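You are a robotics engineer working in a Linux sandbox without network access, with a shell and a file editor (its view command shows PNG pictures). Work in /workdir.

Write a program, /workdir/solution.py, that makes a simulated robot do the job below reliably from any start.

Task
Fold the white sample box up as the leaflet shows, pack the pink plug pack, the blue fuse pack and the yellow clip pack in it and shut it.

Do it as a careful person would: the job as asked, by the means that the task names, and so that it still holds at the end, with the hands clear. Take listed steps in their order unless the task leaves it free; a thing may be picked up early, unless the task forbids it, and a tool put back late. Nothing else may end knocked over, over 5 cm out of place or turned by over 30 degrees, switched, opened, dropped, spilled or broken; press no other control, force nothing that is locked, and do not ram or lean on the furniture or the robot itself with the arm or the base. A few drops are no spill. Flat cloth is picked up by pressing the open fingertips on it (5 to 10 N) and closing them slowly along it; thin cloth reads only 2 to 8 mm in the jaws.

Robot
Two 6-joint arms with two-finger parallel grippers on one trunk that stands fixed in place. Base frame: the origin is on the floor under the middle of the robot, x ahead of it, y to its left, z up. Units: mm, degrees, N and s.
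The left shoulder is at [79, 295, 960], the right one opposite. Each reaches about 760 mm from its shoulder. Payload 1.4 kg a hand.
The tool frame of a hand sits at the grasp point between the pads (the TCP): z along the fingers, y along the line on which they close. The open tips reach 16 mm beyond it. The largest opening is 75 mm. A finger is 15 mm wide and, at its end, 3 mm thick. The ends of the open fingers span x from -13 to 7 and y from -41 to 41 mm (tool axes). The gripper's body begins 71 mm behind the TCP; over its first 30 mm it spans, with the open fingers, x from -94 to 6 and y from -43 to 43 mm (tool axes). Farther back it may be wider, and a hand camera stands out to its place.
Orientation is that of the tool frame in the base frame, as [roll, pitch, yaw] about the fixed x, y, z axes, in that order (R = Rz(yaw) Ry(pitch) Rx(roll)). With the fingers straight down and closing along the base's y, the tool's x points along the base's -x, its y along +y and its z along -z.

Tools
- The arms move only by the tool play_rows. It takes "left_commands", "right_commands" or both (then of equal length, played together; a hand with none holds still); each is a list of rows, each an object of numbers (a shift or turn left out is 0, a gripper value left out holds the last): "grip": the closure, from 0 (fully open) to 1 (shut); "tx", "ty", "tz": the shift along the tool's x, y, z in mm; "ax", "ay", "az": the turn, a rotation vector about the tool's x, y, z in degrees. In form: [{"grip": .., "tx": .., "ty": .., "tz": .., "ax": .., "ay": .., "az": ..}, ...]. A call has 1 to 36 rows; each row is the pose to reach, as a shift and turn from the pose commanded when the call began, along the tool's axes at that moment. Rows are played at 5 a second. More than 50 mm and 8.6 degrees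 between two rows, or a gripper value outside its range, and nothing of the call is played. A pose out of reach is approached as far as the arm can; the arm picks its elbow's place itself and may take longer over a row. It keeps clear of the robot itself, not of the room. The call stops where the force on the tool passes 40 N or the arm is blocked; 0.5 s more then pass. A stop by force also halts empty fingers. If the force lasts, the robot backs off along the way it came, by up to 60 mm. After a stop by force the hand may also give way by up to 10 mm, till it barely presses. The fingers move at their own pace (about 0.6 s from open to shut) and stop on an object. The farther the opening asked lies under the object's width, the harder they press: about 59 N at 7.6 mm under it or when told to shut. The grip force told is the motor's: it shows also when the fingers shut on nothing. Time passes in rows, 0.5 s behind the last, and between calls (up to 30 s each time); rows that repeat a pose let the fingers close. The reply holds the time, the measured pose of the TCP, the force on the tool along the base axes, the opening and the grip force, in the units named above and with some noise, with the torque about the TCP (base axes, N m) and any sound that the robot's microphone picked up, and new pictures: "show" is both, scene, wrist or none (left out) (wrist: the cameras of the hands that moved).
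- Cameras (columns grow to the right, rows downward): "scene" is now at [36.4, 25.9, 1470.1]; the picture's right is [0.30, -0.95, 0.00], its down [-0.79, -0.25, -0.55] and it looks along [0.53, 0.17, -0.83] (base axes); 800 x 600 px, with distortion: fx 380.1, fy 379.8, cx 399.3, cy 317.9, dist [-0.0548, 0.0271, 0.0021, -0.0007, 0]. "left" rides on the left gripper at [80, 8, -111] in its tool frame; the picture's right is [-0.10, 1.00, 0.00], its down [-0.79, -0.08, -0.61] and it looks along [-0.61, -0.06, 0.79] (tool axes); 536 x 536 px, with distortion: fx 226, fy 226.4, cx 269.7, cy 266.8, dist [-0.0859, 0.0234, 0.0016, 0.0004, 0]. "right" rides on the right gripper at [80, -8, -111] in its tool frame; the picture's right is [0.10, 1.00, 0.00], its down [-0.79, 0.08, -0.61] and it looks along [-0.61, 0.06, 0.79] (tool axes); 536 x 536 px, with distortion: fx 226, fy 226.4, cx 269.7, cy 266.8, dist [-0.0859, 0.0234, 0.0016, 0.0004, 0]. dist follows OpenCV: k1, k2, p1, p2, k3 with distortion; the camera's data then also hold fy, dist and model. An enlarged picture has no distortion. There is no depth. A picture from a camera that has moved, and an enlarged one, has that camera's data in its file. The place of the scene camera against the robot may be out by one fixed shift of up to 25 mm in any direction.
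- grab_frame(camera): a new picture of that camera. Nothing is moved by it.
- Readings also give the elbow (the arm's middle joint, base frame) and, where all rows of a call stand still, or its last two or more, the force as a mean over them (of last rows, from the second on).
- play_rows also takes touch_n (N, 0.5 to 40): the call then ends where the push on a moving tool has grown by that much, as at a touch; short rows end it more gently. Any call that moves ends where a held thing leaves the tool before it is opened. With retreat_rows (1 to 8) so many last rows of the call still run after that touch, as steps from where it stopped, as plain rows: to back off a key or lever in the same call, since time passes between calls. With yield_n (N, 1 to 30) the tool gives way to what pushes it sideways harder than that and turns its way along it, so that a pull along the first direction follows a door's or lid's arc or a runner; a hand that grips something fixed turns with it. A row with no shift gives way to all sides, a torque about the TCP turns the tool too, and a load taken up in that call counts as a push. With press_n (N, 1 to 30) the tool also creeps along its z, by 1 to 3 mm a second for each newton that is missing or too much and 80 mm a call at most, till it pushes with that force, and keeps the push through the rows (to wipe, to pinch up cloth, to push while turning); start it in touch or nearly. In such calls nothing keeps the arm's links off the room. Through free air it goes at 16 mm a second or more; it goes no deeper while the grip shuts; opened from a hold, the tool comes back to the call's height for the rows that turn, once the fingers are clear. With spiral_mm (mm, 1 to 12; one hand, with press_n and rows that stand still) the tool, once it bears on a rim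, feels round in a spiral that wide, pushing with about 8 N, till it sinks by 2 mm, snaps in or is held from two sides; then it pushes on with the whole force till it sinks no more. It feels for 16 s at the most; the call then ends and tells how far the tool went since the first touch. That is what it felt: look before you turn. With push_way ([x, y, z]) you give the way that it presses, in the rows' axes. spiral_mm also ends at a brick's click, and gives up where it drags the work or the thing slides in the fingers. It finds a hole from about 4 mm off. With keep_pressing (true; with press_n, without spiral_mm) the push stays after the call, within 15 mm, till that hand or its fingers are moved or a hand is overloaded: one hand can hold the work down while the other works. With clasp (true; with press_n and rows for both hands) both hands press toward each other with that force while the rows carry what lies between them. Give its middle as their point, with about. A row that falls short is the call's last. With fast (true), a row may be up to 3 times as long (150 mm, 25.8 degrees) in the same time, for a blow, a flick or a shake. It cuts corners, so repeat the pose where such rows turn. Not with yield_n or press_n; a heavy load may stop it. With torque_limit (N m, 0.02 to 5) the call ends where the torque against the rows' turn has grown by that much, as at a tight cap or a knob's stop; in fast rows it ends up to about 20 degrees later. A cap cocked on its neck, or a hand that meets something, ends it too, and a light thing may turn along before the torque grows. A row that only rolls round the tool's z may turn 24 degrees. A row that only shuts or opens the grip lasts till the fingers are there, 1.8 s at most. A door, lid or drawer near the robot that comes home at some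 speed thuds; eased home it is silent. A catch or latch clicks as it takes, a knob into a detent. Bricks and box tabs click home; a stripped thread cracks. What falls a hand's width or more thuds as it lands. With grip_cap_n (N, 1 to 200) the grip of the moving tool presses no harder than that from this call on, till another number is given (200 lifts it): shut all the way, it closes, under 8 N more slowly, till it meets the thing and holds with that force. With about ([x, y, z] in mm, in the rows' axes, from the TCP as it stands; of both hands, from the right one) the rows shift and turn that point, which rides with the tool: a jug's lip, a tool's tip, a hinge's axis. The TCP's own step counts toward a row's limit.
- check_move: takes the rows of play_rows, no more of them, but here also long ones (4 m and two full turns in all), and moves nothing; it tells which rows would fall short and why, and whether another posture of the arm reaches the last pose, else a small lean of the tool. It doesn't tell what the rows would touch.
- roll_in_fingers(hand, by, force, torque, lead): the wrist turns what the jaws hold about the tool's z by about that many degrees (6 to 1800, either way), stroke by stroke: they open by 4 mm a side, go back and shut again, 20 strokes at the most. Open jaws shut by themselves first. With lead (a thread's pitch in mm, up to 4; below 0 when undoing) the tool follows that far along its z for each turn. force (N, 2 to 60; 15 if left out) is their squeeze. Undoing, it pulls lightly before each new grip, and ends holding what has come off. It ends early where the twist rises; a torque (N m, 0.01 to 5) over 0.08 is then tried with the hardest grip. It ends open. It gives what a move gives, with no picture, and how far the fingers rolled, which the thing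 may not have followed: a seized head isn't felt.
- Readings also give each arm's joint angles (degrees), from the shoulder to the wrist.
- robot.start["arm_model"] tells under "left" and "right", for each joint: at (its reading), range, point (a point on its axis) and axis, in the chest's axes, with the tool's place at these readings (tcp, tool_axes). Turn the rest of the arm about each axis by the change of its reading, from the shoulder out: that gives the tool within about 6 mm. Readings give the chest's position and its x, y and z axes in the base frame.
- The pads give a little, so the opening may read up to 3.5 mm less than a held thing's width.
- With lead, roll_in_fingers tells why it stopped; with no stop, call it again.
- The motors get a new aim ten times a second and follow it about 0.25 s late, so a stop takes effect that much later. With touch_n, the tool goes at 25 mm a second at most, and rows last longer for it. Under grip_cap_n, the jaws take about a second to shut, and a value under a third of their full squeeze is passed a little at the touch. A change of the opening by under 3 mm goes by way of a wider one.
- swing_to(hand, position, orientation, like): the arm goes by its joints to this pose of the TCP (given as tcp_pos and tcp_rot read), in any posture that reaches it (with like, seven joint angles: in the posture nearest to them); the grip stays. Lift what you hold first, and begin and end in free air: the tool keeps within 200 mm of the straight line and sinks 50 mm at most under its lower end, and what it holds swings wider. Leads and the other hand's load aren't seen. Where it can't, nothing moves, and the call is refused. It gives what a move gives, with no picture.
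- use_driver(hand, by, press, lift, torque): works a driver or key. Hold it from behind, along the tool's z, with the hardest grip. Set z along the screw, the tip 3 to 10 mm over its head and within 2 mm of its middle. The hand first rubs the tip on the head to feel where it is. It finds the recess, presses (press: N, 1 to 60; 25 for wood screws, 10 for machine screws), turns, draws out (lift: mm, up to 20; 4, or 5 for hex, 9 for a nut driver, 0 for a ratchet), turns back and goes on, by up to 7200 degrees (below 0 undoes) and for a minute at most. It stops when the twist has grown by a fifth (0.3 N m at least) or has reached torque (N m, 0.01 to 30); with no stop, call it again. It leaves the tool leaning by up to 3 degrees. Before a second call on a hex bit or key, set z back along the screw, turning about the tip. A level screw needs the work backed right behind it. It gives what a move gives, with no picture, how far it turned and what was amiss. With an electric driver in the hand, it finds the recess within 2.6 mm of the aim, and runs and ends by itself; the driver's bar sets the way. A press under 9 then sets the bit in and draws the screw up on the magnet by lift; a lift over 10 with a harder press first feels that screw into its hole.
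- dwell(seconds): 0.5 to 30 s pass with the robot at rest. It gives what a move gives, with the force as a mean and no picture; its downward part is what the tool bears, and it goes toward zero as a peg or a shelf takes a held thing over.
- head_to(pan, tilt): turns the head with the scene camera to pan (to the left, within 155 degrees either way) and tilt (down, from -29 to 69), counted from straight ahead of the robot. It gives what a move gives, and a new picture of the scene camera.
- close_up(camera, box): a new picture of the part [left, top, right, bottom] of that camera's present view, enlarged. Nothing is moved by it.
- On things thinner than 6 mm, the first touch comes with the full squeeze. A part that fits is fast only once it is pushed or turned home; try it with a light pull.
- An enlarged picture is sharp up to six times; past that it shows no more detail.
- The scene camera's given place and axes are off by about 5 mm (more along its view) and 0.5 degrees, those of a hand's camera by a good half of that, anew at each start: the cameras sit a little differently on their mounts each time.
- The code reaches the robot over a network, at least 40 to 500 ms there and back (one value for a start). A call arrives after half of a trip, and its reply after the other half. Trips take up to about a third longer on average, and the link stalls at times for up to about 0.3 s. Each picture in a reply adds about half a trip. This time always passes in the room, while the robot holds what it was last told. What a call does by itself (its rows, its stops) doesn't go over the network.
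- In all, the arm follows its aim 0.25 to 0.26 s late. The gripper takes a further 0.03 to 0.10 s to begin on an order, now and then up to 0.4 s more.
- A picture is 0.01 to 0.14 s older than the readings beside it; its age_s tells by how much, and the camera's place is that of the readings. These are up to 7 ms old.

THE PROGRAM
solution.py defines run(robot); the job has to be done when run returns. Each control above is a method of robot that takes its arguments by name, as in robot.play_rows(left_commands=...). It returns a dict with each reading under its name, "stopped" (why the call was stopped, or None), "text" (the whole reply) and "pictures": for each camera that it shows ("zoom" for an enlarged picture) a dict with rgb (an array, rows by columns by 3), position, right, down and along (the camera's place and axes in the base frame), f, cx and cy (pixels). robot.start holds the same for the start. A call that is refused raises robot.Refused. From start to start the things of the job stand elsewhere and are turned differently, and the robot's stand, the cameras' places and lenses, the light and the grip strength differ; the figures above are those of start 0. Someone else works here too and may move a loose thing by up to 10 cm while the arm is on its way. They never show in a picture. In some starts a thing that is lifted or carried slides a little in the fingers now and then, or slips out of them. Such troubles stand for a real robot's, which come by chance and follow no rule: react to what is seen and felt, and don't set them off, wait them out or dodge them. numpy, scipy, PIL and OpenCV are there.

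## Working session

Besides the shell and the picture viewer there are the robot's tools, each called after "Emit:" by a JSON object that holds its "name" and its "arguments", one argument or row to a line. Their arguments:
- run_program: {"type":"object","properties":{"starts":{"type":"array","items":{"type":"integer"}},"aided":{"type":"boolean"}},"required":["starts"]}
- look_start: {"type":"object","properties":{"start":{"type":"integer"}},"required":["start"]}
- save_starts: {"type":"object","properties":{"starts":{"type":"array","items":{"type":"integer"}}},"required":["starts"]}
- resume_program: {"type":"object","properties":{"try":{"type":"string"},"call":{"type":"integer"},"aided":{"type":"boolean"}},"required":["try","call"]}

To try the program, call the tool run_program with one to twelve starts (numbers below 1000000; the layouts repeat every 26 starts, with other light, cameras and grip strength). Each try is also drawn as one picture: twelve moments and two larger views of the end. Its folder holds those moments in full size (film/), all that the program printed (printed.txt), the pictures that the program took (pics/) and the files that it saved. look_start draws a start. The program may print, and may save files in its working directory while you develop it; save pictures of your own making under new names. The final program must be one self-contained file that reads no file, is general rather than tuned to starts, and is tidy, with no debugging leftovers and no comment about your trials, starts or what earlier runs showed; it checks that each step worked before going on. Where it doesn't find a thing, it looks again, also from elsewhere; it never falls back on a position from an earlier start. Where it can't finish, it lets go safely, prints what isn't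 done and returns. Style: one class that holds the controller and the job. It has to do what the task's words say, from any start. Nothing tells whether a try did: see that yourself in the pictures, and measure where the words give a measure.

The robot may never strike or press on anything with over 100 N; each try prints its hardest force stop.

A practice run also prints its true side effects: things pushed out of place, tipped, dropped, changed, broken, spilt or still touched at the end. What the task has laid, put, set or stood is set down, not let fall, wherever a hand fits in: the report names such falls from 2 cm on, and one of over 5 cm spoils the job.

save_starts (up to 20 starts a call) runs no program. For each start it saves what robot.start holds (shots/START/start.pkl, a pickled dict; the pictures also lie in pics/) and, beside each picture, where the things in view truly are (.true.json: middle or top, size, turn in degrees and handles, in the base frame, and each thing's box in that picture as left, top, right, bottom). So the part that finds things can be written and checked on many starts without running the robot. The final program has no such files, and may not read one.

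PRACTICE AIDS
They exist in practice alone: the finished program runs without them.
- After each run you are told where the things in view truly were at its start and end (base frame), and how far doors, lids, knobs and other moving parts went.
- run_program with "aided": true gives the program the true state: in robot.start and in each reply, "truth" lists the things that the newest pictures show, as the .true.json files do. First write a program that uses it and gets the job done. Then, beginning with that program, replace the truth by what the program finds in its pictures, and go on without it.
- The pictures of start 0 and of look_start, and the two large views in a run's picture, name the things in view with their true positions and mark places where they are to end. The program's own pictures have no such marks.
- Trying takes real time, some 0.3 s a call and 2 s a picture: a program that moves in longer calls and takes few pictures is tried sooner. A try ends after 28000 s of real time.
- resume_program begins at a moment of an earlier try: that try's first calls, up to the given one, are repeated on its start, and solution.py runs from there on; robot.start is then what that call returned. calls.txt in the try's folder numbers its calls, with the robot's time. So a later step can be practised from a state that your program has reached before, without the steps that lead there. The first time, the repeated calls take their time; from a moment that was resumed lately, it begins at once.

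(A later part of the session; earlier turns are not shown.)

```bash
cd /workdir; for s in 5 8; do echo == $s; grep -B4 'stopped in.*right hand' runs/074_start$s/log.txt | grep -v 'grab_frame\|glance' | cut -c1-150 | head -9; done; for s in 1 3 12; do echo == $s; grep 'LOOK.*front=\|MISREAD\|ASTRAY\|way front\|click' runs/074_start$s/log.txt | sed 's/play_rows.*heard/heard/' | cut -c1-130 | head -16; done
```

```text
== 5
# 201     r [   7.8 -164.1    8.6] F [0. 0. 1.] w0 front=0 rim=1 inner=12 NFE=85 FFE=87 NS=80 FS=80 
202 play_rows 681.1 [([1.7, 0.0, 20.2], 0.0), ([-1.4, -2.2, 2.9], 0.0)] [] 
# 203     r [   6.7 -164.2    5.6] F [-2. -2.  3.] w0 front=0 rim=1 inner=12 NFE=85 FFE=87 NS=80 FS=80 
204 play_rows 683.8 [([-0.4, 0.0, 0.1], 0.0), ([-0.9, 0.0, 0.5], 0.0)] ['stopped in row 3 (right hand): the force on the tool passed its limit at 40 N
--
# 221     r [   5.9 -166.3    7.5] F [-0. -1.  1.] w0 front=1 rim=3 inner=14 NFE=84 FFE=87 NS=80 FS=80 
222 play_rows 724.6 [([3.2, 0.2, 18.7], 0.0), ([-2.1, -3.6, 5.6], 0.0)] [] 
# 223     r [   5.9 -166.1    6.1] F [-3. -3.  6.] w0 front=1 rim=3 inner=14 NFE=84 FFE=87 NS=80 FS=80 
224 play_rows 726.9 [([0.1, 0.3, 1.5], 0.0), ([-0.2, -0.8, 0.9], 0.0)] ['stopped in row 3 (right hand): the force on the tool passed its limit at 40 N
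== 8
# 213     r [   5.5 -164.7    3. ] F [-2. -2.  3.] w0 front=0 rim=-0 inner=12 NFE=82 FFE=86 NS=80 FS=79 
214 play_rows 633.6 [([1.2, -2.1, 19.7], 0.0), ([-3.3, -4.2, 7.0], 0.0)] [] 
# 215     r [   4.7 -164.     2.5] F [-2. -5.  7.] w0 front=0 rim=-0 inner=12 NFE=82 FFE=86 NS=80 FS=79 
216 play_rows 635.0 [([0.7, -0.1, -0.3], 0.0), ([-0.2, -0.3, -0.3], 0.0)] ['stopped in row 3 (right hand): the force on the tool passed its limit at 4
--
# 231     r [   4.4 -166.6    4.5] F [-0. -0.  2.] w0 front=0 rim=1 inner=14 NFE=82 FFE=86 NS=80 FS=79 
232 play_rows 666.0 [([2.9, -1.5, 19.0], 0.0), ([-3.7, -9.0, 9.0], 0.0)] [] 
# 233     r [   4.4 -166.     3.4] F [ -1. -10.   9.] w0 front=0 rim=1 inner=14 NFE=82 FFE=86 NS=80 FS=79 
234 play_rows 667.2 [([0.2, 0.5, 2.6], 0.0), ([0.5, 0.2, 1.3], 0.0)] ['stopped in row 3 (right hand): the force on the tool passed its limit at 40 N (
== 1
# 262   ASTRAY Astray the right hand was stopped
#   way front ('right', 'front', 1) 28
# 314 LOOK t937/967/118 0.81 0.45 c-0.26 [-42.5  11.3   5.7] front=106 rim=62 
#   way front ('right', 'front', 1) 28
# 415 LOOK t1096/1160/132 0.58 0.59 0.41 c0.12 [-38.4  24.5  13. ] front=46 rim=60 
#   way front ('right', 'front', 1) 32
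# 511 LOOK t1249/1355/146 0.59 0.61 0.41 c0.17 [-39.4  24.5  12.9] front=54 rim=56 
#   way front ('right', 'front', 1) 32
# 606 LOOK t1391/1547/160 0.5 0.52 0.42 c0.12 [-37.2  25.3  14.2] front=51 rim=56 
#   way front ('right', 'front', 1) 32
# 707 LOOK t1538/1748/174 0.43 0.49 0.44 c-0.02 [-31.8  26.1  16.3] front=38 rim=65 
# 710 LOOK t1538/1782/195 0.68 0.61 c0.07 [-32.2  25.7  16.2] front=38 rim=100 
# 831   ASTRAY Astray the pink plug pack is not where it was
# 994   ASTRAY Astray the box's front wall was missed
== 3
# 189   ASTRAY Astray the right hand was stopped
# 198   ASTRAY Astray the right hand was stopped
#   way front ('right', 'front', 1) 28
# 244 LOOK t705/743/88 0.79 0.68 c0.07 [-25.4   2.9   2.9] front=51 rim=8 
#   way front ('right', 'front', 1) 28
# 321 LOOK t838/903/109 0.45 0.59 0.52 c-0.07 [-30.   -1.    1.7] front=55 rim=56 
#   way front ('right', 'front', 1) 24
# 423 LOOK t996/1106/123 0.33 0.51 0.49 0.46 c0.13 [-24.6  -7.8   3. ] front=44 rim=68 
#   way front ('right', 'front', 1) 28
# 528 LOOK t1162/1310/136 0.5 0.52 0.45 c-0.10 [-20.7 -15.1   5.2] front=35 rim=65 
#   way front ('right', 'front', 1) 28
# 641 LOOK t1352/1557/159 0.56 0.58 0.36 c0.28 [-20.5  -3.4   6.8] front=43 rim=48 
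# 644 LOOK t1352/1567/163 0.78 0.65 c0.27 [-20.5  -3.4   6.8] front=43 rim=48 
# 841   ASTRAY Astray the box's front wall was missed
== 12
#   way front ('right', 'front', 1) 32
# 278 LOOK t924/945/126 0.77 0.71 c0.17 [-22.9   2.3   3.3] front=49 rim=12 
#   way front ('right', 'front', 1) 32
352 heard: click, click'] 
# 365 LOOK t1078/1108/131 0.75 0.69 c0.44 [-23.2   1.5   3.8] front=91 rim=94 
# 536   ASTRAY Astray the yellow clip pack is not where it was
#   MISREAD lid
#   MISREAD back
```

```bash
cd /workdir; ./tr 074_start3 245 321 | grep -v 'follow\|glance' | ./sq | head -22; ./tr 074_start1 250 314 | grep -v 'follow\|glance' | ./sq | head -16
```

```text
246 l [-4 31.7 62.4] F [-2 1 1] w72 f51 r12 i4 E90 83 S79 78  | 249 l [-6.8 32.7 33.7] F [1 -0 15] w53 f50 r12 i4 E90 88 S92 92 
252 r [5.7 -97.7 57.6] F [-3 -0 0] w10 f58 r12 i4 E90 89 S92 92  | 254 r [5.6 -83.7 61.7] F [-0 -1 0] w20 f75 r13 i4 E90 89 S92 92 
256 r [4.3 -72 62.6] F [-1 -1 -0] w25 f88 r14 i4 E90 90 S92 92  | 258 r [3.6 -64.9 61 ] F [0 -3 2] w25 f90 r21 i7 E90 90 S92 92 
260 r [3.8 -63.7 59.9] F [-5 -4 2] w25 f91 r23 i8 E90 90 S92 92  | 262 r [3.9 -63.6 60.1] F [-2 -3 2] w25 f91 r23 i8 E90 90 S92 92 
264 r [3.1 -55.5 50.5] F [0 -3 6] w25 f91 r54 i12 E90 90 S92 92  | 266 r [3.4 -55 45.3] F [-1 -3 9] w25 f90 r70 i14 E90 90 S92 92 
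268 r [3.7 -54.8 44.3] F [-4 -4 10] w25 f90 r74 i16 E90 90 S92 92  | 270 r [4.1 -46.7 30.8] F [-1 -2 8] w28 f91 r98 i25 E90 90 S92 92 
272 r [5.2 -46.9 15.5] F [-2 -1 4] w28 f91 r99 i49 E90 90 S92 92  | 274 r [6.9 -50.2 8.7] F [-1 1 3] w28 f90 r98 i54 E90 90 S92 92 
275 stopped in row 3 (right hand): the held thing left the tool; the commanded pose  | 276 r [7.3 -50.8 12.5] F [-2 -1 -0] w25 f88 r81 i76 E90 90 S91 91 
278 r [7.4 -51.5 12.2] F [-3 -0 -0] w25 f88 r82 i76 E90 90 S91 91  | 279 stopped in row 3 (right hand): the held thing left the tool; the commanded pose 
280 r [8.3 -54.6 14 ] F [5 2 -0] w20 f89 r76 i94 E90 90 S89 89  | 282 r [8.6 -56.9 16.6] F [2 1 0] w15 f89 r75 i94 E90 90 S88 88 
284 r [8.6 -59.7 17.1] F [0 0 0] w8 f90 r71 i109 E90 90 S88 88  | 286 r [6.2 -59.7 12.6] F [1 0 17] w8 f90 r71 i109 E90 90 S88 88 
288 r [5.9 -59 11.9] F [-4 -1 18] w8 f90 r72 i109 E90 90 S88 88  | 290 r [9.3 -59.7 17.3] F [1 -0 2] w8 f90 r72 i109 E90 90 S88 88 
292 r [10.1 -56.7 19.3] F [-3 -1 -0] w32 f87 r68 i80 E89 89 S88 88  | 294 r [7.2 -51.6 65.7] F [1 0 0] w55 f52 r54 i61 E86 84 S86 86 
296 r [5.2 -58.6 59.4] F [-2 -1 0] w33 f52 r54 i61 E86 84 S86 86  | 298 r [7.3 -59.4 65.4] F [2 1 -0] w8 f52 r54 i61 E86 84 S86 86 
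300 r [8.1 -58.4 64 ] F [2 0 1] w0 f52 r54 i61 E86 84 S86 86  | 302 r [6.3 -58.2 60.5] F [1 1 1] w0 f52 r54 i61 E86 84 S86 86 
304 r [5.9 -58.4 53.9] F [0 0 1] w0 f52 r54 i62 E86 84 S86 86  | 306 r [5 -57.6 52 ] F [-2 -1 4] w0 f52 r54 i62 E86 84 S86 86 
308 r [4.2 -57.3 45.7] F [-1 -0 13] w0 f54 r56 i68 E88 88 S90 90  | 310 r [3.6 -56.7 44.4] F [-1 1 18] w0 f55 r54 i69 E89 88 S90 90 
312 r [7.4 -58.9 62.3] F [0 0 -0] w0 f52 r54 i63 E88 84 S86 86  | 321 LOOK t838/903/109 0.45 0.59 0.52 c-0.07 [-30 -1 1.7] f55 r56 
 way front ('right', 'front', 1) 24  | press 2
258 LOOK t841/839/103 0.85 0.6 c0.54 [-40.6 7.4 6.1] r5  | pinch rim 26 ('right', array([0 , -104.6]), (1, 30)) inset 24
262 stopped in row 17 (right hand): the held thing left the tool; the commanded pose  | 262 ASTRAY Astray the right hand was stopped
267 LOOK t866/865/107 0.85 0.61 c0.52 [-42.2 10.7 5.6] r8  | way front ('right', 'front', 1) 28
276 r [3.6 -166.5 5.4] F [-3 -1 2] w0 f0 r10 i3 E89 84 S79 78  | 278 r [4.6 -166.3 4.9] F [-3 -2 4] w0 f0 r10 i3 E89 84 S79 78 
280 r [7.8 -149.5 5.3] F [-2 -5 5] w0 f-0 r10 i3 E89 84 S79 78  | 282 r [7.7 -149.2 5.3] F [-2 -6 4] w0 f-0 r10 i3 E89 84 S79 78 
284 r [14.8 -120.9 33.4] F [0 -4 -0] w0 f15 r28 i13 E89 84 S79 78  | 286 r [13.7 -121.1 31.9] F [4 -1 -2] w0 f15 r27 i13 E89 84 S79 78 
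288 r [8 -126 25.7] F [0 -1 -0] w0 f12 r24 i12 E89 84 S79 78  | 290 r [5.4 -118.1 38.3] F [-0 -2 -1] w0 f22 r25 i12 E89 84 S79 78 
292 r [4.6 -112.8 46.9] F [-1 -2 -2] w0 f32 r22 i10 E89 84 S79 78  | 294 r [4.3 -95.7 61.5] F [-0 -3 -1] w0 f52 r21 i9 E89 84 S79 78 
296 r [3.1 -78.3 68.5] F [-1 -2 -1] w0 f68 r20 i9 E89 84 S79 78  | 298 r [0.2 -54.3 66.8] F [-2 -3 1] w0 f90 r19 i8 E92 92 S79 77 
300 r [0.5 -54.5 66.9] F [-2 -2 1] w0 f90 r19 i8 E92 93 S79 77  | 302 r [1 -56.6 67.2] F [-2 -1 1] w0 f90 r17 i7 E92 92 S79 77 
304 r [2.1 -57.4 67.5] F [-2 -1 -0] w0 f90 r16 i7 E91 92 S79 77  | 306 r [4.2 -86 65.9] F [1 0 -0] w0 f66 r14 i6 E89 84 S79 77 
308 r [6.6 -128.7 63.9] F [1 0 -1] w0 f51 r12 i5 E89 84 S79 77  | 314 LOOK t937/967/118 0.81 0.45 c-0.26 [-42.5 11.3 5.7] f106 r62 
 way front ('right', 'front', 1) 28  | press 2
```

```bash
cd /workdir; ls; ls runs | tail -20; wc -l src/*
```

```text
a_.py
b
ba.pkl
ba.py
ba2.py
build.py
cal2.py
core.py
dev.py
dry.py
dry2.py
ed.py
exp
k.py
kin.py
lg
lk.py
log.txt
mont.py
off.py
pics
pl.py
rect.py
replay.py
runs
shots
solution.py
sq
src
src_ctx10
src_ctx11
src_ctx6
src_ctx7
src_ctx9
st.py
start0
stiff.py
top.py
tr
vt.py
vt2.py
vt3.py
vt4.py
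vt5.py
wm
073_start2
073_start3
073_start4
073_start5
073_start6
073_start7
073_start8
073_start9
074_start0
074_start1
074_start10
074_start12
074_start2
074_start3
074_start4
074_start5
074_start6
074_start7
074_start8
074_start9
   269 src/00_head.py
   165 src/10_arm.py
   127 src/15_room.py
   278 src/20_see.py
   189 src/25_look.py
    71 src/30_hold.py
    85 src/35_shift.py
   119 src/40_fold.py
    93 src/45_ears.py
    84 src/50_front.py
   199 src/60_packs.py
    41 src/70_lid.py
    42 src/80_job.py
   147 src/90_dev.py
  1909 total
```

```bash
cd /workdir; cat src/00_head*
```

```text
"""Fold the white sample box, pack the three packs in it and shut it.

Frames: "base" is the robot's; "table" lies in the table top where the flat blank was first seen; "box" rides
on the underside of the box's floor, with y toward the lid and z up. Units are mm, degrees and N.
"""
from functools import cache
from itertools import product

import cv2
import numpy as np
from numpy.linalg import inv, norm
from scipy.ndimage import map_coordinates
from scipy.optimize import least_squares
from scipy.spatial.distance import cdist
from scipy.spatial.transform import Rotation

HANDS = ("left", "right")

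# The arm's links, and its joints' ranges from the shoulder to the wrist.
SHOULDER_OUT, UPPER_ARM, FOREARM, ELBOW_BEND, WRIST_LINK = 20.0, 264.0, 252.2, 13.76, 74.0
WRIST_TO_TCP = np.array([44.0, 0.0, 166.3])
JOINT_LOW = np.array([-140.0, -88.0, 26.0, -88.0, -88.0, -118.0])
JOINT_HIGH = np.array([140.0, 118.0, 175.0, 88.0, 88.0, 118.0])
JOINT_STIFFNESS = np.array([70.0, 70.0, 45.0, 12.5, 10.5, 10.5])  # N m / rad
JOINT_LAG = np.array([0.16, 0.32, 0.28, 0.24, 0.3, 0.27])  # by which friction keeps a joint short of its aim
MOST_GIVE = 102.0  # a call that ends with the hand much farther than this from its aim counts as blocked
PASSING_GIVE = 160.0
MOST_ROWS = 36
ELBOW_STEPS = (9.0, 18.0)  # a row's most for a stretched and for a bent elbow; faster, its friction reads as a force
DOWN = np.diag([-1.0, 1.0, -1.0])
TRUNK_FRONT, TRUNK_TOP = 168.0, 875.0
LEAFLET_LEAN, TABLE_SIDE = 28.0, 80.0
FULL_OPENING = 75.0
TIP = 16.0  # how far the fingertips reach beyond the TCP
FINGER_BACK = (-22.0, 0.0, 0.0)  # a point between the fingers' slanted backs

# The blank: each panel's parent, a point on its crease, the crease's axis, and its outline when flat.
CARD = 3.0
CREASE_MOMENT = 1.55  # N mm that bend one mm of crease
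PANELS = {
    "floor": (None, (0, 0), (1, 0), [(-71.5, -61.5), (71.5, -61.5), (71.5, 61.5), (-71.5, 61.5)]),
    "front": ("floor", (0, -61.5), (-1, 0), [(-72.8, -61.5), (-72.8, -104.6), (72.8, -104.6), (72.8, -61.5)]),
    "rim": ("front", (0, -104.6), (-1, 0), [(-68.7, -104.6), (-68.7, -111.3), (68.7, -111.3), (68.7, -104.6)]),
    "inner": ("rim", (0, -111.3), (-1, 0),
              [(-68.7, -111.3), (-66, -151.1), (-56.7, -151.1), (-54.7, -154), (-23.7, -154), (-21.7, -151.1),
               (21.7, -151.1), (23.7, -154), (54.7, -154), (56.7, -151.1), (66, -151.1), (68.7, -111.3)]),
    "back": ("floor", (0, 61.5), (1, 0), [(71.5, 61.5), (71.5, 104.7), (-71.5, 104.7), (-71.5, 61.5)]),
    "lid": ("back", (0, 104.7), (1, 0), [(67, 104.7), (67, 217.6), (-67, 217.6), (-67, 104.7)]),
    "flap": ("lid", (0, 217.6), (1, 0), [(62.3, 217.6), (50.7, 252), (-50.7, 252), (-62.3, 217.6)]),
}
for _side, _s in (("far", 1), ("near", -1)):
    for _name, _parent, _point, _axis, _outline in (
            ("side", "floor", (71.5, 0), (0, -1), [(71.5, -58.2), (114.5, -58.2), (114.5, 58.2), (71.5, 58.2)]),
            ("front ear", _side + " side", (94, -58.2), (-1, 0),
             [(75.6, -58.2), (75.6, -113), (103, -113), (112.6, -93), (112.6, -58.2)]),
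            ("back ear", _side + " side", (94, 58.2), (1, 0),
             [(112.6, 58.2), (112.6, 88), (103, 108.4), (75.6, 108.4), (75.6, 58.2)]),
            ("wing", "lid", (67, 161), (0, -1),
             [(67, 111), (74, 112.7), (80, 116.8), (87, 123.7), (94, 134.7), (102, 149), (102, 197.2), (67, 210.2)])):
        PANELS[_side + " " + _name] = (_parent, (_s * _point[0], _point[1]), (_axis[0], _s * _axis[1]),
                                       [(_s * x, y) for x, y in _outline][::_s])
SLOTS = [[(x, -56.5), (x, -52), (x + 37, -52), (x + 37, -56.5)] for x in (-57.5, 20.5)]

# The packs: each one's size, and two mixes of red, green and blue that are both large for its colour alone.
PACKS = {"pink plug pack": ((62, 36, 19), [(2, -2, 0), (0, -5, 6)]),
         "blue fuse pack": ((50, 30, 18), [(-1, 0, 1), (0, -2, 2)]),
         "yellow clip pack": ((55, 40, 19), [(0, 0.8, -0.8), (-2, 3, 0)])}
# Where they go in the box, each with its turn; mirrored will do as well. They have to leave room for the wings and flap.
BERTHS = {"pink plug pack": (25, 23, 0), "blue fuse pack": (26, -23, 0), "yellow clip pack": (-36, 3, 90)}
STOWAGE = [(-63.5, -48), (63.5, -48), (63.5, 56), (-63.5, 56)]
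CROWDED_BEYOND, CROWD_HEIGHT = 320.0, 75.0  # this far before the blank's floor, other things stand among the packs
CORNERS = np.array(list(product((-1, 1), repeat=3)))

# How light things look; two that are only one step apart may look alike.
CUT, BACKGROUND, STEEP, LEVEL = range(4)

# Pinching a panel: its width and the places along its crease that suit; the forces down, inward and of the grip.
PINCHES = {"near side": (43, (0, 22, -22, 45, -45)), "far side": (43, (0, 22, -22, 45, -45)),
           "near wing": (35, (-10, 3, -27)), "far wing": (35, (10, -3, 27)),
           "flap": (34.4, (0, 20, -20, 38, -38)), "rim": (46.5, (0,))}
PINCH_PUSH, PINCH_PULL, PINCH_GRIP = 22.0, 10.0, 15.0
TILTS = (0, 15, -15, 30, -30)
EAR_SWEEPS = (146.0, 138.0)  # of the back and of the front ears

# Strokes across a crease: the inner fingertip's place (outward, up), the inward roll, the opening, the push (inward,
# down), how near the hand has to come, and how many seconds it stays.
LOOSELY = 99.0


def by_outer_tip(out, up, roll, opening, *others):
    return out - opening * np.cos(np.radians(roll)), up - opening * np.sin(np.radians(roll)), roll, opening, *others


def by_flap(back, rise, flap, off, opening, *others):
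    """A row with the outer fingertip some way off the flap, at some angles of the back wall, the lid's rise and the flap."""
    tip = np.exp(1j * np.radians([90, back, 180 - rise, 180 - rise + flap])) @ [1.5, 43.2, 112.9, 21.5 - (1.5 + off) * 1j]
    return by_outer_tip(-123 - tip.real, tip.imag, rise - 65, opening, *others)


# The front wall: getting under its end and lifting it; pushing that end over or, if it is bent far, taking it between
# the fingers; tucking it into the box; squeezing the two walls together; pulling the inner one down into the slots.
WEDGE = [(108, 25, -45, 0, 0, 0, LOOSELY, 0), (102, 4, -45, 0, 0, 0, 3.5, 0), (99, 1, -45, 0, 0, 1.5, LOOSELY, 0),
         (80, 1, -45, 0, 1, 1, 6, 0), (66, 20, -45, 0, 2.5, -1.5, 12, 0), (56, 38, -42, 0, 3, -1.5, 10, 0),
         (46, 50, -38, 0, 2, -1.5, 10, 0), (31, 61, -34, 0, 2, -1, 10, 0), (14, 68, -30, 0, 2, 0, 10, 0),
         (-4, 68, -28, 0, 2.5, 1, 6, 1), (20, 68, -30, 0, 0, 0, LOOSELY, 0), (64, 62, -35, 0, 0, 0, LOOSELY, 0)]
PUSH_OVER = [(70, 58, -35, 0, 0, 0, LOOSELY, 0), (31, 59, -34, 10, 1, 0, 8, 0), (14, 66, -29, 20, 1.5, 0, 8, 0),
             (-2, 67, -24, 25, 2, 1, 5, 0), (-13, 64, -22, 25, 3, 2.5, 4, 0), (-17, 56, -22, 25, 3, 7, LOOSELY, 0)]
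FORK = [by_outer_tip(*row) for row in (
    (85, 50, -48, 20, 0, 0, LOOSELY, 0), (58, 20, -50, 20, 0, 0, 3, 0), (40, 27, -50, 20, 1, 0, 8, 0),
    (25, 33, -50, 20, 1.5, 0, 9, 0), (14, 35, -50, 20, 2.5, 0, 9, 0), (5, 35, -48, 30, 4, 0, 4, 0),
    (3.5, 33, -40, 34, 5, 1, 3, 0), (3.5, 35, -28, 30.5, 3, 7, LOOSELY, 0))]
TUCK = [by_outer_tip(*row) for row in (
    (4, 39, -20, 25, 2, 8, LOOSELY, 1), (3.5, 34, -17, 25, 2, 8, LOOSELY, 1), (3.5, 28, -10, 28.2, 2, 8, LOOSELY, 1),
    (3.5, 19, 0, 28.2, 1.5, 7, LOOSELY, 0.6), (3.5, 10, 0, 28.2, 1, 5, 5, 0.6))]
ASTRIDE = [by_outer_tip(*row) for row in ((10, 66, 0, 40, 0, 0, LOOSELY, 0), (8, 11, 0, 36, 0, 0, 3, 0))]
SQUEEZE = [by_outer_tip(*row) for row in (
    (3, 11, 0, 25, 0, 0, 3.5, 0), (2.5, 11, 0, 17, 0, 0, LOOSELY, 0.6), (-3, 11, 0, 0, 0, 0, LOOSELY, 1.6))]
PULL_DOWN = [by_outer_tip(*row) for row in (
    (-3, 10, 0, 0, 0, 12, LOOSELY, 0.4), (-3, 7, 0, 0, 0, 26, LOOSELY, 2), (-3, 7, 0, 0, 0, 1, LOOSELY, 0),
    (10, 9, 0, 32, 0, 0, LOOSELY, 0.6), (14, 64, 0, 55, 0, 0, LOOSELY, 0))]
PRESS_RIM = [(-3.8, 58, 0, 0, 0, 0, 1.5, 0), (-3.8, 50, 0, 0, 0, 0, 1.5, 0), (-3.8, 46, 0, 0, 0, 2, LOOSELY, 0),
             (-3.8, 46, 0, 0, 0, 10, LOOSELY, 0.4), (-3.8, 46, 0, 0, 0, 22, LOOSELY, 1), (-3.8, 60, 0, 0, 0, 0, LOOSELY, 0)]

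# The lid. The right hand tips the box by its front wall, keeps it from sliding, and then takes the lid's corner
# between its fingertips to fold the flap in. The left hand gets under the lid, turns it over, and then backs the box.
TIP_BOX = [(-17, 62, 0, 27, 0, 0, LOOSELY, 0), (-17, 52, 0, 27, 0, 0, 2.5, 0), (-17, 27, 0, 27, 0, 0, 3, 0),
           (-3.3, 27, 0, 0, 0, 0, LOOSELY, 1), (3.4, 31, -14, 0, 0, -1.5, LOOSELY, 0)]
HOLD_BOX = [(-3.3, 27, 0, 0, 0, 0, 2, 0), (-3.3, 27, 0, 0, 0, 8, LOOSELY, 0)]
STOP_FRONT = [by_outer_tip(*row) for row in (
    (-3.3, 27, 0, 0, 1, 0, LOOSELY, 0), (3, 27, 0, 24, 0.5, 0, LOOSELY, 0.6), (2, 40, -5, 28, 0.5, 0, LOOSELY, 0),
    (2, 38, -25, 40, 0.5, 0, LOOSELY, 0), (3, 35, -45, 40, 0.5, 0, LOOSELY, 0), (4, 34, -48, 0, 0.5, 0, LOOSELY, 0.6))]
TURN_LID = [(188, 44, -45, 0, 0, 0, LOOSELY, 0), (180, 10, -45, 0, 0, 0, 4, 0), (130, 14, -45, 0, 0, 0, 9, 0),
            (122, 45, -45, 0, 0, -1.5, 9, 0), (104, 80, -45, 0, 1, -1, 9, 0), (80, 104, -43, 0, 1, -1, 9, 0),
            (54, 119, -40, 0, 1.5, 0, 9, 0), (6, 131, -40, 0, 1.5, 0, 9, 0), (-28, 127, -42, 0, 2, 1, 6, 0),
            (-54, 113, -34, 0, 1.5, 1.5, 9, 0), (-70, 92, -28, 0, 1, 2, 2.5, 0)]
STOP_BACK = [(-62, 112, -28, 0, 0, 0, LOOSELY, 0), (30, 100, -12, 0, 0, 0, LOOSELY, 0), (30, 8, -8, 0, 0, 0, 3, 0),
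             (12, 4, -8, 0, 0, 0, 2, 0), (12, -2, -8, 0, 0, 3, LOOSELY, 0), (12, 0, -8, 0, 0, 15, LOOSELY, 0)]
TAKE_FLAP = [(24, 45, -48, 0, 0, 0, LOOSELY, 0), (30, 105, -45, 0, 0, 0, LOOSELY, 0), by_flap(91, 32, 58, 22, 34, 0, 0, LOOSELY, 0),
             by_flap(91, 32, 58, 9, 34, 0, 0, 2, 0), by_flap(91, 32, 64, 0, 34, 1.3, 2.2, LOOSELY, 0)]
FOLD_FLAP = [by_flap(89, 31, 74, 0, 34, 2.2, 2.5, 3, 0), by_flap(86, 28, 87, 0, 30.5, 3.2, 2.6, 3, 0),
             by_flap(86, 25, 98, 0, 27, 4, 2.6, 2.5, 0), by_flap(86, 21, 107, 0, 27, 4.8, 2.4, 2, 0),
             by_flap(86, 17, 107, 0, 27, 4.8, 2.2, 2.5, 0), by_flap(86, 13.5, 104, 0, 27, 4.2, 2, LOOSELY, 0)]
PRESS_LID = [by_outer_tip(*row) for row in (
    (-9, 48, -38, 30.5, 1, 2, LOOSELY, 0), (-4.5, 47, -25, 34, 0, 2.5, 3, 0), (-4, 46.5, -10, 34, 0, 4, LOOSELY, 0),
    (-4, 46, 2.5, 34, 0, 9, LOOSELY, 3), (-4, 46, 2.5, 34, 0, 0, LOOSELY, 0), (-4, 75, 0, 34, 0, 0, LOOSELY, 0))]

# Who works at which crease and which way round; the rows and the spots on the table that a step needs room for.
AT_FRONT, AT_BACK = ("right", "front", 1), ("left", "back", -1)
STRADDLES = {"front": ({AT_FRONT: [WEDGE[1], PUSH_OVER[3], FORK[1], TUCK[4], PRESS_RIM[0]]},
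                       [(0, -140, 5), (0, -165, 5), (0, -182, 20), (0, 25, 0)]),
             "lid": ({AT_FRONT: [TIP_BOX[0], TAKE_FLAP[1], TAKE_FLAP[2], FOLD_FLAP[-1], PRESS_LID[-1]],
                      AT_BACK: [TURN_LID[0], TURN_LID[7], TURN_LID[-1], STOP_BACK[1], STOP_BACK[-1]]}, [(0, 75, 0)])}


class Stuck(Exception):
    """A step that could not be done."""


class Astray(Stuck):
    """An attempt that was broken off; it may be made again after a new look."""


def other(hand):
    return HANDS[hand == "left"]


def turn(axis, angles):
    """The rotation about x, y or z by an angle, or by each of many."""
    k, angles = "xyz".index(axis), np.radians(angles)
    i, j = (k + 1) % 3, (k + 2) % 3
    matrix = np.zeros(np.shape(angles) + (3, 3))
    matrix[..., k, k], matrix[..., i, i], matrix[..., j, j] = 1.0, np.cos(angles), np.cos(angles)
    matrix[..., j, i], matrix[..., i, j] = np.sin(angles), -np.sin(angles)
    return matrix


def pose(position=(0, 0, 0), rotation=np.eye(3)):
    position, rotation = np.asarray(position, float), np.asarray(rotation, float)
    matrix = np.zeros(np.broadcast_shapes(position.shape[:-1], rotation.shape[:-2]) + (4, 4))
    matrix[..., :3, :3], matrix[..., :3, 3], matrix[..., 3, 3] = rotation, position, 1.0
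    return matrix


def from_step(step):
    """The pose of a shift and a rotation vector."""
    step = np.array(step, float)
    return pose(step[..., :3], Rotation.from_rotvec(step[..., 3:], degrees=True).as_matrix())


def to_step(matrix):
    return np.concatenate([matrix[..., :3, 3], Rotation.from_matrix(matrix[..., :3, :3]).as_rotvec(degrees=True)], -1)


def placed(points, rotation, point_in_tool):
    """The tool poses that bring a point of the tool to given points."""
    return pose(np.asarray(points, float) - (rotation @ np.asarray(point_in_tool, float)[..., None])[..., 0], rotation)


def apply(matrix, points):
    return np.asarray(points, float) @ matrix[:3, :3].T + matrix[:3, 3]


def unit(vectors):
    vectors = np.asarray(vectors, float)
    return vectors / np.maximum(norm(vectors, axis=-1, keepdims=True), 1e-9)


def moved_by(matrices, points):
    """Some points, as each of many poses moves them."""
    return np.asarray(points, float) @ np.swapaxes(matrices[..., :3, :3], -1, -2) + matrices[..., None, :3, 3]


def borders(outline):
    """The lines (a, b, c) around an outline's convex hull, with ax + by + c below zero inside."""
    corners = cv2.convexHull(np.float32(outline)[:, :2].copy())[:, 0].astype(float)
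    normals = unit(np.roll(corners, -1, 0) - corners)[:, ::-1] * [1, -1]
    return np.c_[normals, -(corners * normals).sum(1)]


def outside(outline, points):
    """How far points lie outside an outline's convex hull, seen from above."""
    lines = borders(outline)
    return (points[..., :2] @ lines[:, :2].T + lines[:, 2]).max(-1)


def apart(one, other):
    """How unlike two poses are, with a degree weighed like a millimetre."""
    return norm(to_step(inv(one) @ other))


# Out of the scene camera's view; from there the left hand's camera sees the box from its end.
PARKED = {"left": pose([320, 400, 1000], turn("z", -64) @ turn("y", -40) @ DOWN),
          "right": pose([230, -430, 1000], turn("z", 42) @ DOWN)}


class BoxJob:
    """The controller and the job."""

    def __init__(self, robot):
        self.robot = robot
        self.reading = robot.start
        chest = np.array(robot.start["chest position"])
        self.shoulder = {h: chest + [*robot.start["arm_model"][h]["point"][0][:2], 0.0] for h in HANDS}
        self.command = {h: self.read_pose(h) for h in HANDS}
        self.aimed = {h: self.inverse(h, self.command[h]) for h in HANDS}
        self.lead = {h: np.zeros(6) for h in HANDS}
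        self.sag = {h: np.zeros(6) for h in HANDS}
        self.opening = {h: FULL_OPENING for h in HANDS}
        self.holder = None
        self.unsure = set()
        self.joint_error = {h: np.zeros(6) for h in HANDS}
        self.arm_base = {h: pose() for h in HANDS}
        self.mount = {h: inv(self.read_pose(h)) @ self.camera_pose(robot.start["pictures"][h]) for h in HANDS}
        self.mount_error = {h: np.zeros(6) for h in HANDS}
        self.sightings = {h: [] for h in HANDS}
        self.sighted_at = {}
        self.tip_rays = {}
        self.lens = dict(robot.start["pictures"])
        self.scene_base = pose()
        self.table = pose()
        self.box = pose()
        self.leaflet = pose()
        self.angle = dict.fromkeys(PANELS, 0.0)
        self.ground = self.box_points()
        self.packs = {}
        self.set_down = set()
        self.clicks = 0
        self.setbacks = 0
```

```bash
cd /workdir; cat src/50_front* src/70_lid*
```

```text
    # ---------------------------------------------------------------- working across a crease

    def straddling(self, way, rows):
        """Poses and aims of a hand that closes across a crease.

        A row holds the place of the inner fingertip (outward, up), the inward roll, the opening, and the push
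        (inward, down).
        """
        hand, crease, flip, tilt = way
        out, up, roll, opening, inward, down = np.array([row[:6] for row in rows], float).T
        upright, zero = turn("x", tilt) @ turn("z", 90 * flip) @ DOWN, 0 * roll
        inner = np.c_[zero + np.clip(-40 * upright[2, 0], -6, 7), flip * opening / 2, zero + TIP]
        tools = crease[..., None, :, :] @ placed(np.c_[out, zero, up], turn("y", -roll) @ upright, inner)
        return tools, self.pushing(hand, tools, np.c_[-inward, zero, -down] @ inv(crease[..., :3, :3]), inner)

    def straddle_room(self, way, rows):
        tools, aims = self.straddling(way, rows)
        return np.minimum(self.reach_room(way[0], tools) - 3, self.reach_room(way[0], aims)).min(-1)

    def straddle_way(self, step, post):
        """A hand, its crease and its way round, with the tilt that suits a step best."""
        (hand, panel, flip), rows = post, STRADDLES[step][0][post]

        def merit(way):
            bulk = self.bulk(hand, self.straddling(way, rows)[0], 30)
            return min(self.straddle_room(way, rows), self.world_gap(bulk).min() + 10, 15) - 0.25 * abs(way[3] - 8 * flip)

        return max(((hand, self.crease_frame(panel), flip, tilt) for tilt in range(-32, 33, 4)), key=merit)

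    def follow(self, way, rows, **options):
        """Go through rows under light loads, and make up for what the soft arm falls short by.

        Each row also tells how near the hand has to come, and how many seconds it stays.
        """
        hand, extra = way[0], np.zeros(3)
        for tool, aim, (_, _, _, opening, _, down, near, stay) in zip(*self.straddling(way, rows), rows):
            extra = extra * (near < LOOSELY or down > 0)
            for _ in range(4):
                if not self.move(hand, [pose(extra) @ aim], 12.0, opening, int(5 * stay), **options):
                    if "left the tool" in self.reading["stopped"]:
                        continue
                    raise Astray("the %s hand was stopped" % hand)
                miss = apply(tool, (0, 0, TIP)) - self.tip(hand)
                extra = np.clip(extra + np.clip(0.6 * miss, -5, 5) * (1, 1, near < LOOSELY), -16, 16)
                if norm(miss) < near:
                    break

    def begin(self, way, rows, go, **options):
        """Go to the first of some rows, and follow the others."""
        go(way[0], self.straddling(way, rows)[0][0], rows[0][3])
        self.follow(way, rows[1:], **options)

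    # ---------------------------------------------------------------- the front wall

    def lift_front(self):
        """Get under the front wall's bent end and raise the wall; it sinks back about halfway."""
        self.make_room("front")
        way = self.straddle_way("front", AT_FRONT)
        self.hold_for([(0, "right", *self.straddling(way, WEDGE), [0] * len(WEDGE))], [(0, 15), (0, 25), (0, 35)], 16, [{}])
        self.begin(way, WEDGE, self.travel)
        self.angle["front"] = 46

    def roll_front(self):
        """Roll the front wall's end over the ears and down into the box, till its tabs click into their slots.

        The ears of sagging sides stand too high for the rim, so the left hand keeps the sides upright meanwhile.
        """
        self.make_room("front")
        way, hook = self.straddle_way("front", AT_FRONT), self.bent("rim")
        self.press_ears(["far back ear", "near back ear"], 16)
        self.begin(way, ASTRIDE if hook > 150 else (FORK if hook > 62 else PUSH_OVER) + TUCK, self.travel, grip_cap_n=40)
        self.angle.update({"front": 90, "rim": 90, "near side": 88, "far side": 88, "near front ear": 90, "far front ear": 90})
        self.follow(way, SQUEEZE)
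        self.follow(way, PULL_DOWN, grip_cap_n=11)
        self.follow(way, PRESS_RIM)

    def front_locked(self):
        return self.angle["front"] > 80 and self.bent("rim") > 150 and self.clicks >= 2

    def fold_front(self):
        self.bend("rim", 80, 1, 11, "front")
        self.repeat(self.lift_front, ["rim", "front"], lambda: self.angle["front"] > 35, 3, "the box's front wall would not rise")
        self.repeat(self.roll_front, ["rim", "front"], self.front_locked, 4, "the box's front wall would not lock")

    # ---------------------------------------------------------------- the lid

    def lid_rise(self):
        """By how many degrees the lid stands open."""
        return 180 - self.angle["back"] - self.angle["lid"]

    def turn_lid(self, front, back):
        """Turn the back wall and the lid over the box, till the flap is a little above the front wall."""
        if self.lid_rise() > 75:
            self.begin(front, TIP_BOX, self.approach, grip_cap_n=40)
            if not 4 < self.reading["right_gripper_width"] < 15:
                raise Astray("the box's front wall was missed")
            self.angle["back"] += 14
            self.begin(back, TURN_LID[:4], self.travel)
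            self.angle.update(back=60, lid=30)
            self.follow(front, HOLD_BOX)
            self.follow(back, TURN_LID[4:-2])
            self.follow(front, STOP_FRONT)
        else:
            self.begin(front, [TAKE_FLAP[0], STOP_FRONT[-1]], self.approach, grip_cap_n=40)
            self.begin(back, TURN_LID[-5:-2], self.travel)
        self.follow(back, TURN_LID[-2:])

    def close_lid(self):
        """Turn the lid over, tuck its flap behind the front wall and press it flush; the sprung flap keeps it shut."""
        front, back = self.straddle_way("lid", AT_FRONT), self.straddle_way("lid", AT_BACK)
        if self.lid_rise() < 16:
            self.begin(front, PRESS_LID[-1:] + PRESS_LID[2:], self.approach)
        else:
            self.turn_lid(front, back)
            self.follow(front, TAKE_FLAP)
            self.follow(back, STOP_BACK)
            self.holder = "left"
            self.follow(front, [(out - 2 * min(self.setbacks, 2), *rest) for out, *rest in FOLD_FLAP] + PRESS_LID)
            self.follow(back, STOP_BACK[-3:0:-1])
            self.holder = None
        self.angle.update(back=87, lid=93, flap=87)

    def shut_box(self):
        self.repeat(self.close_lid, ["lid", "back"], lambda: self.lid_rise() < 3, 6, "the lid would not stay shut")
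```

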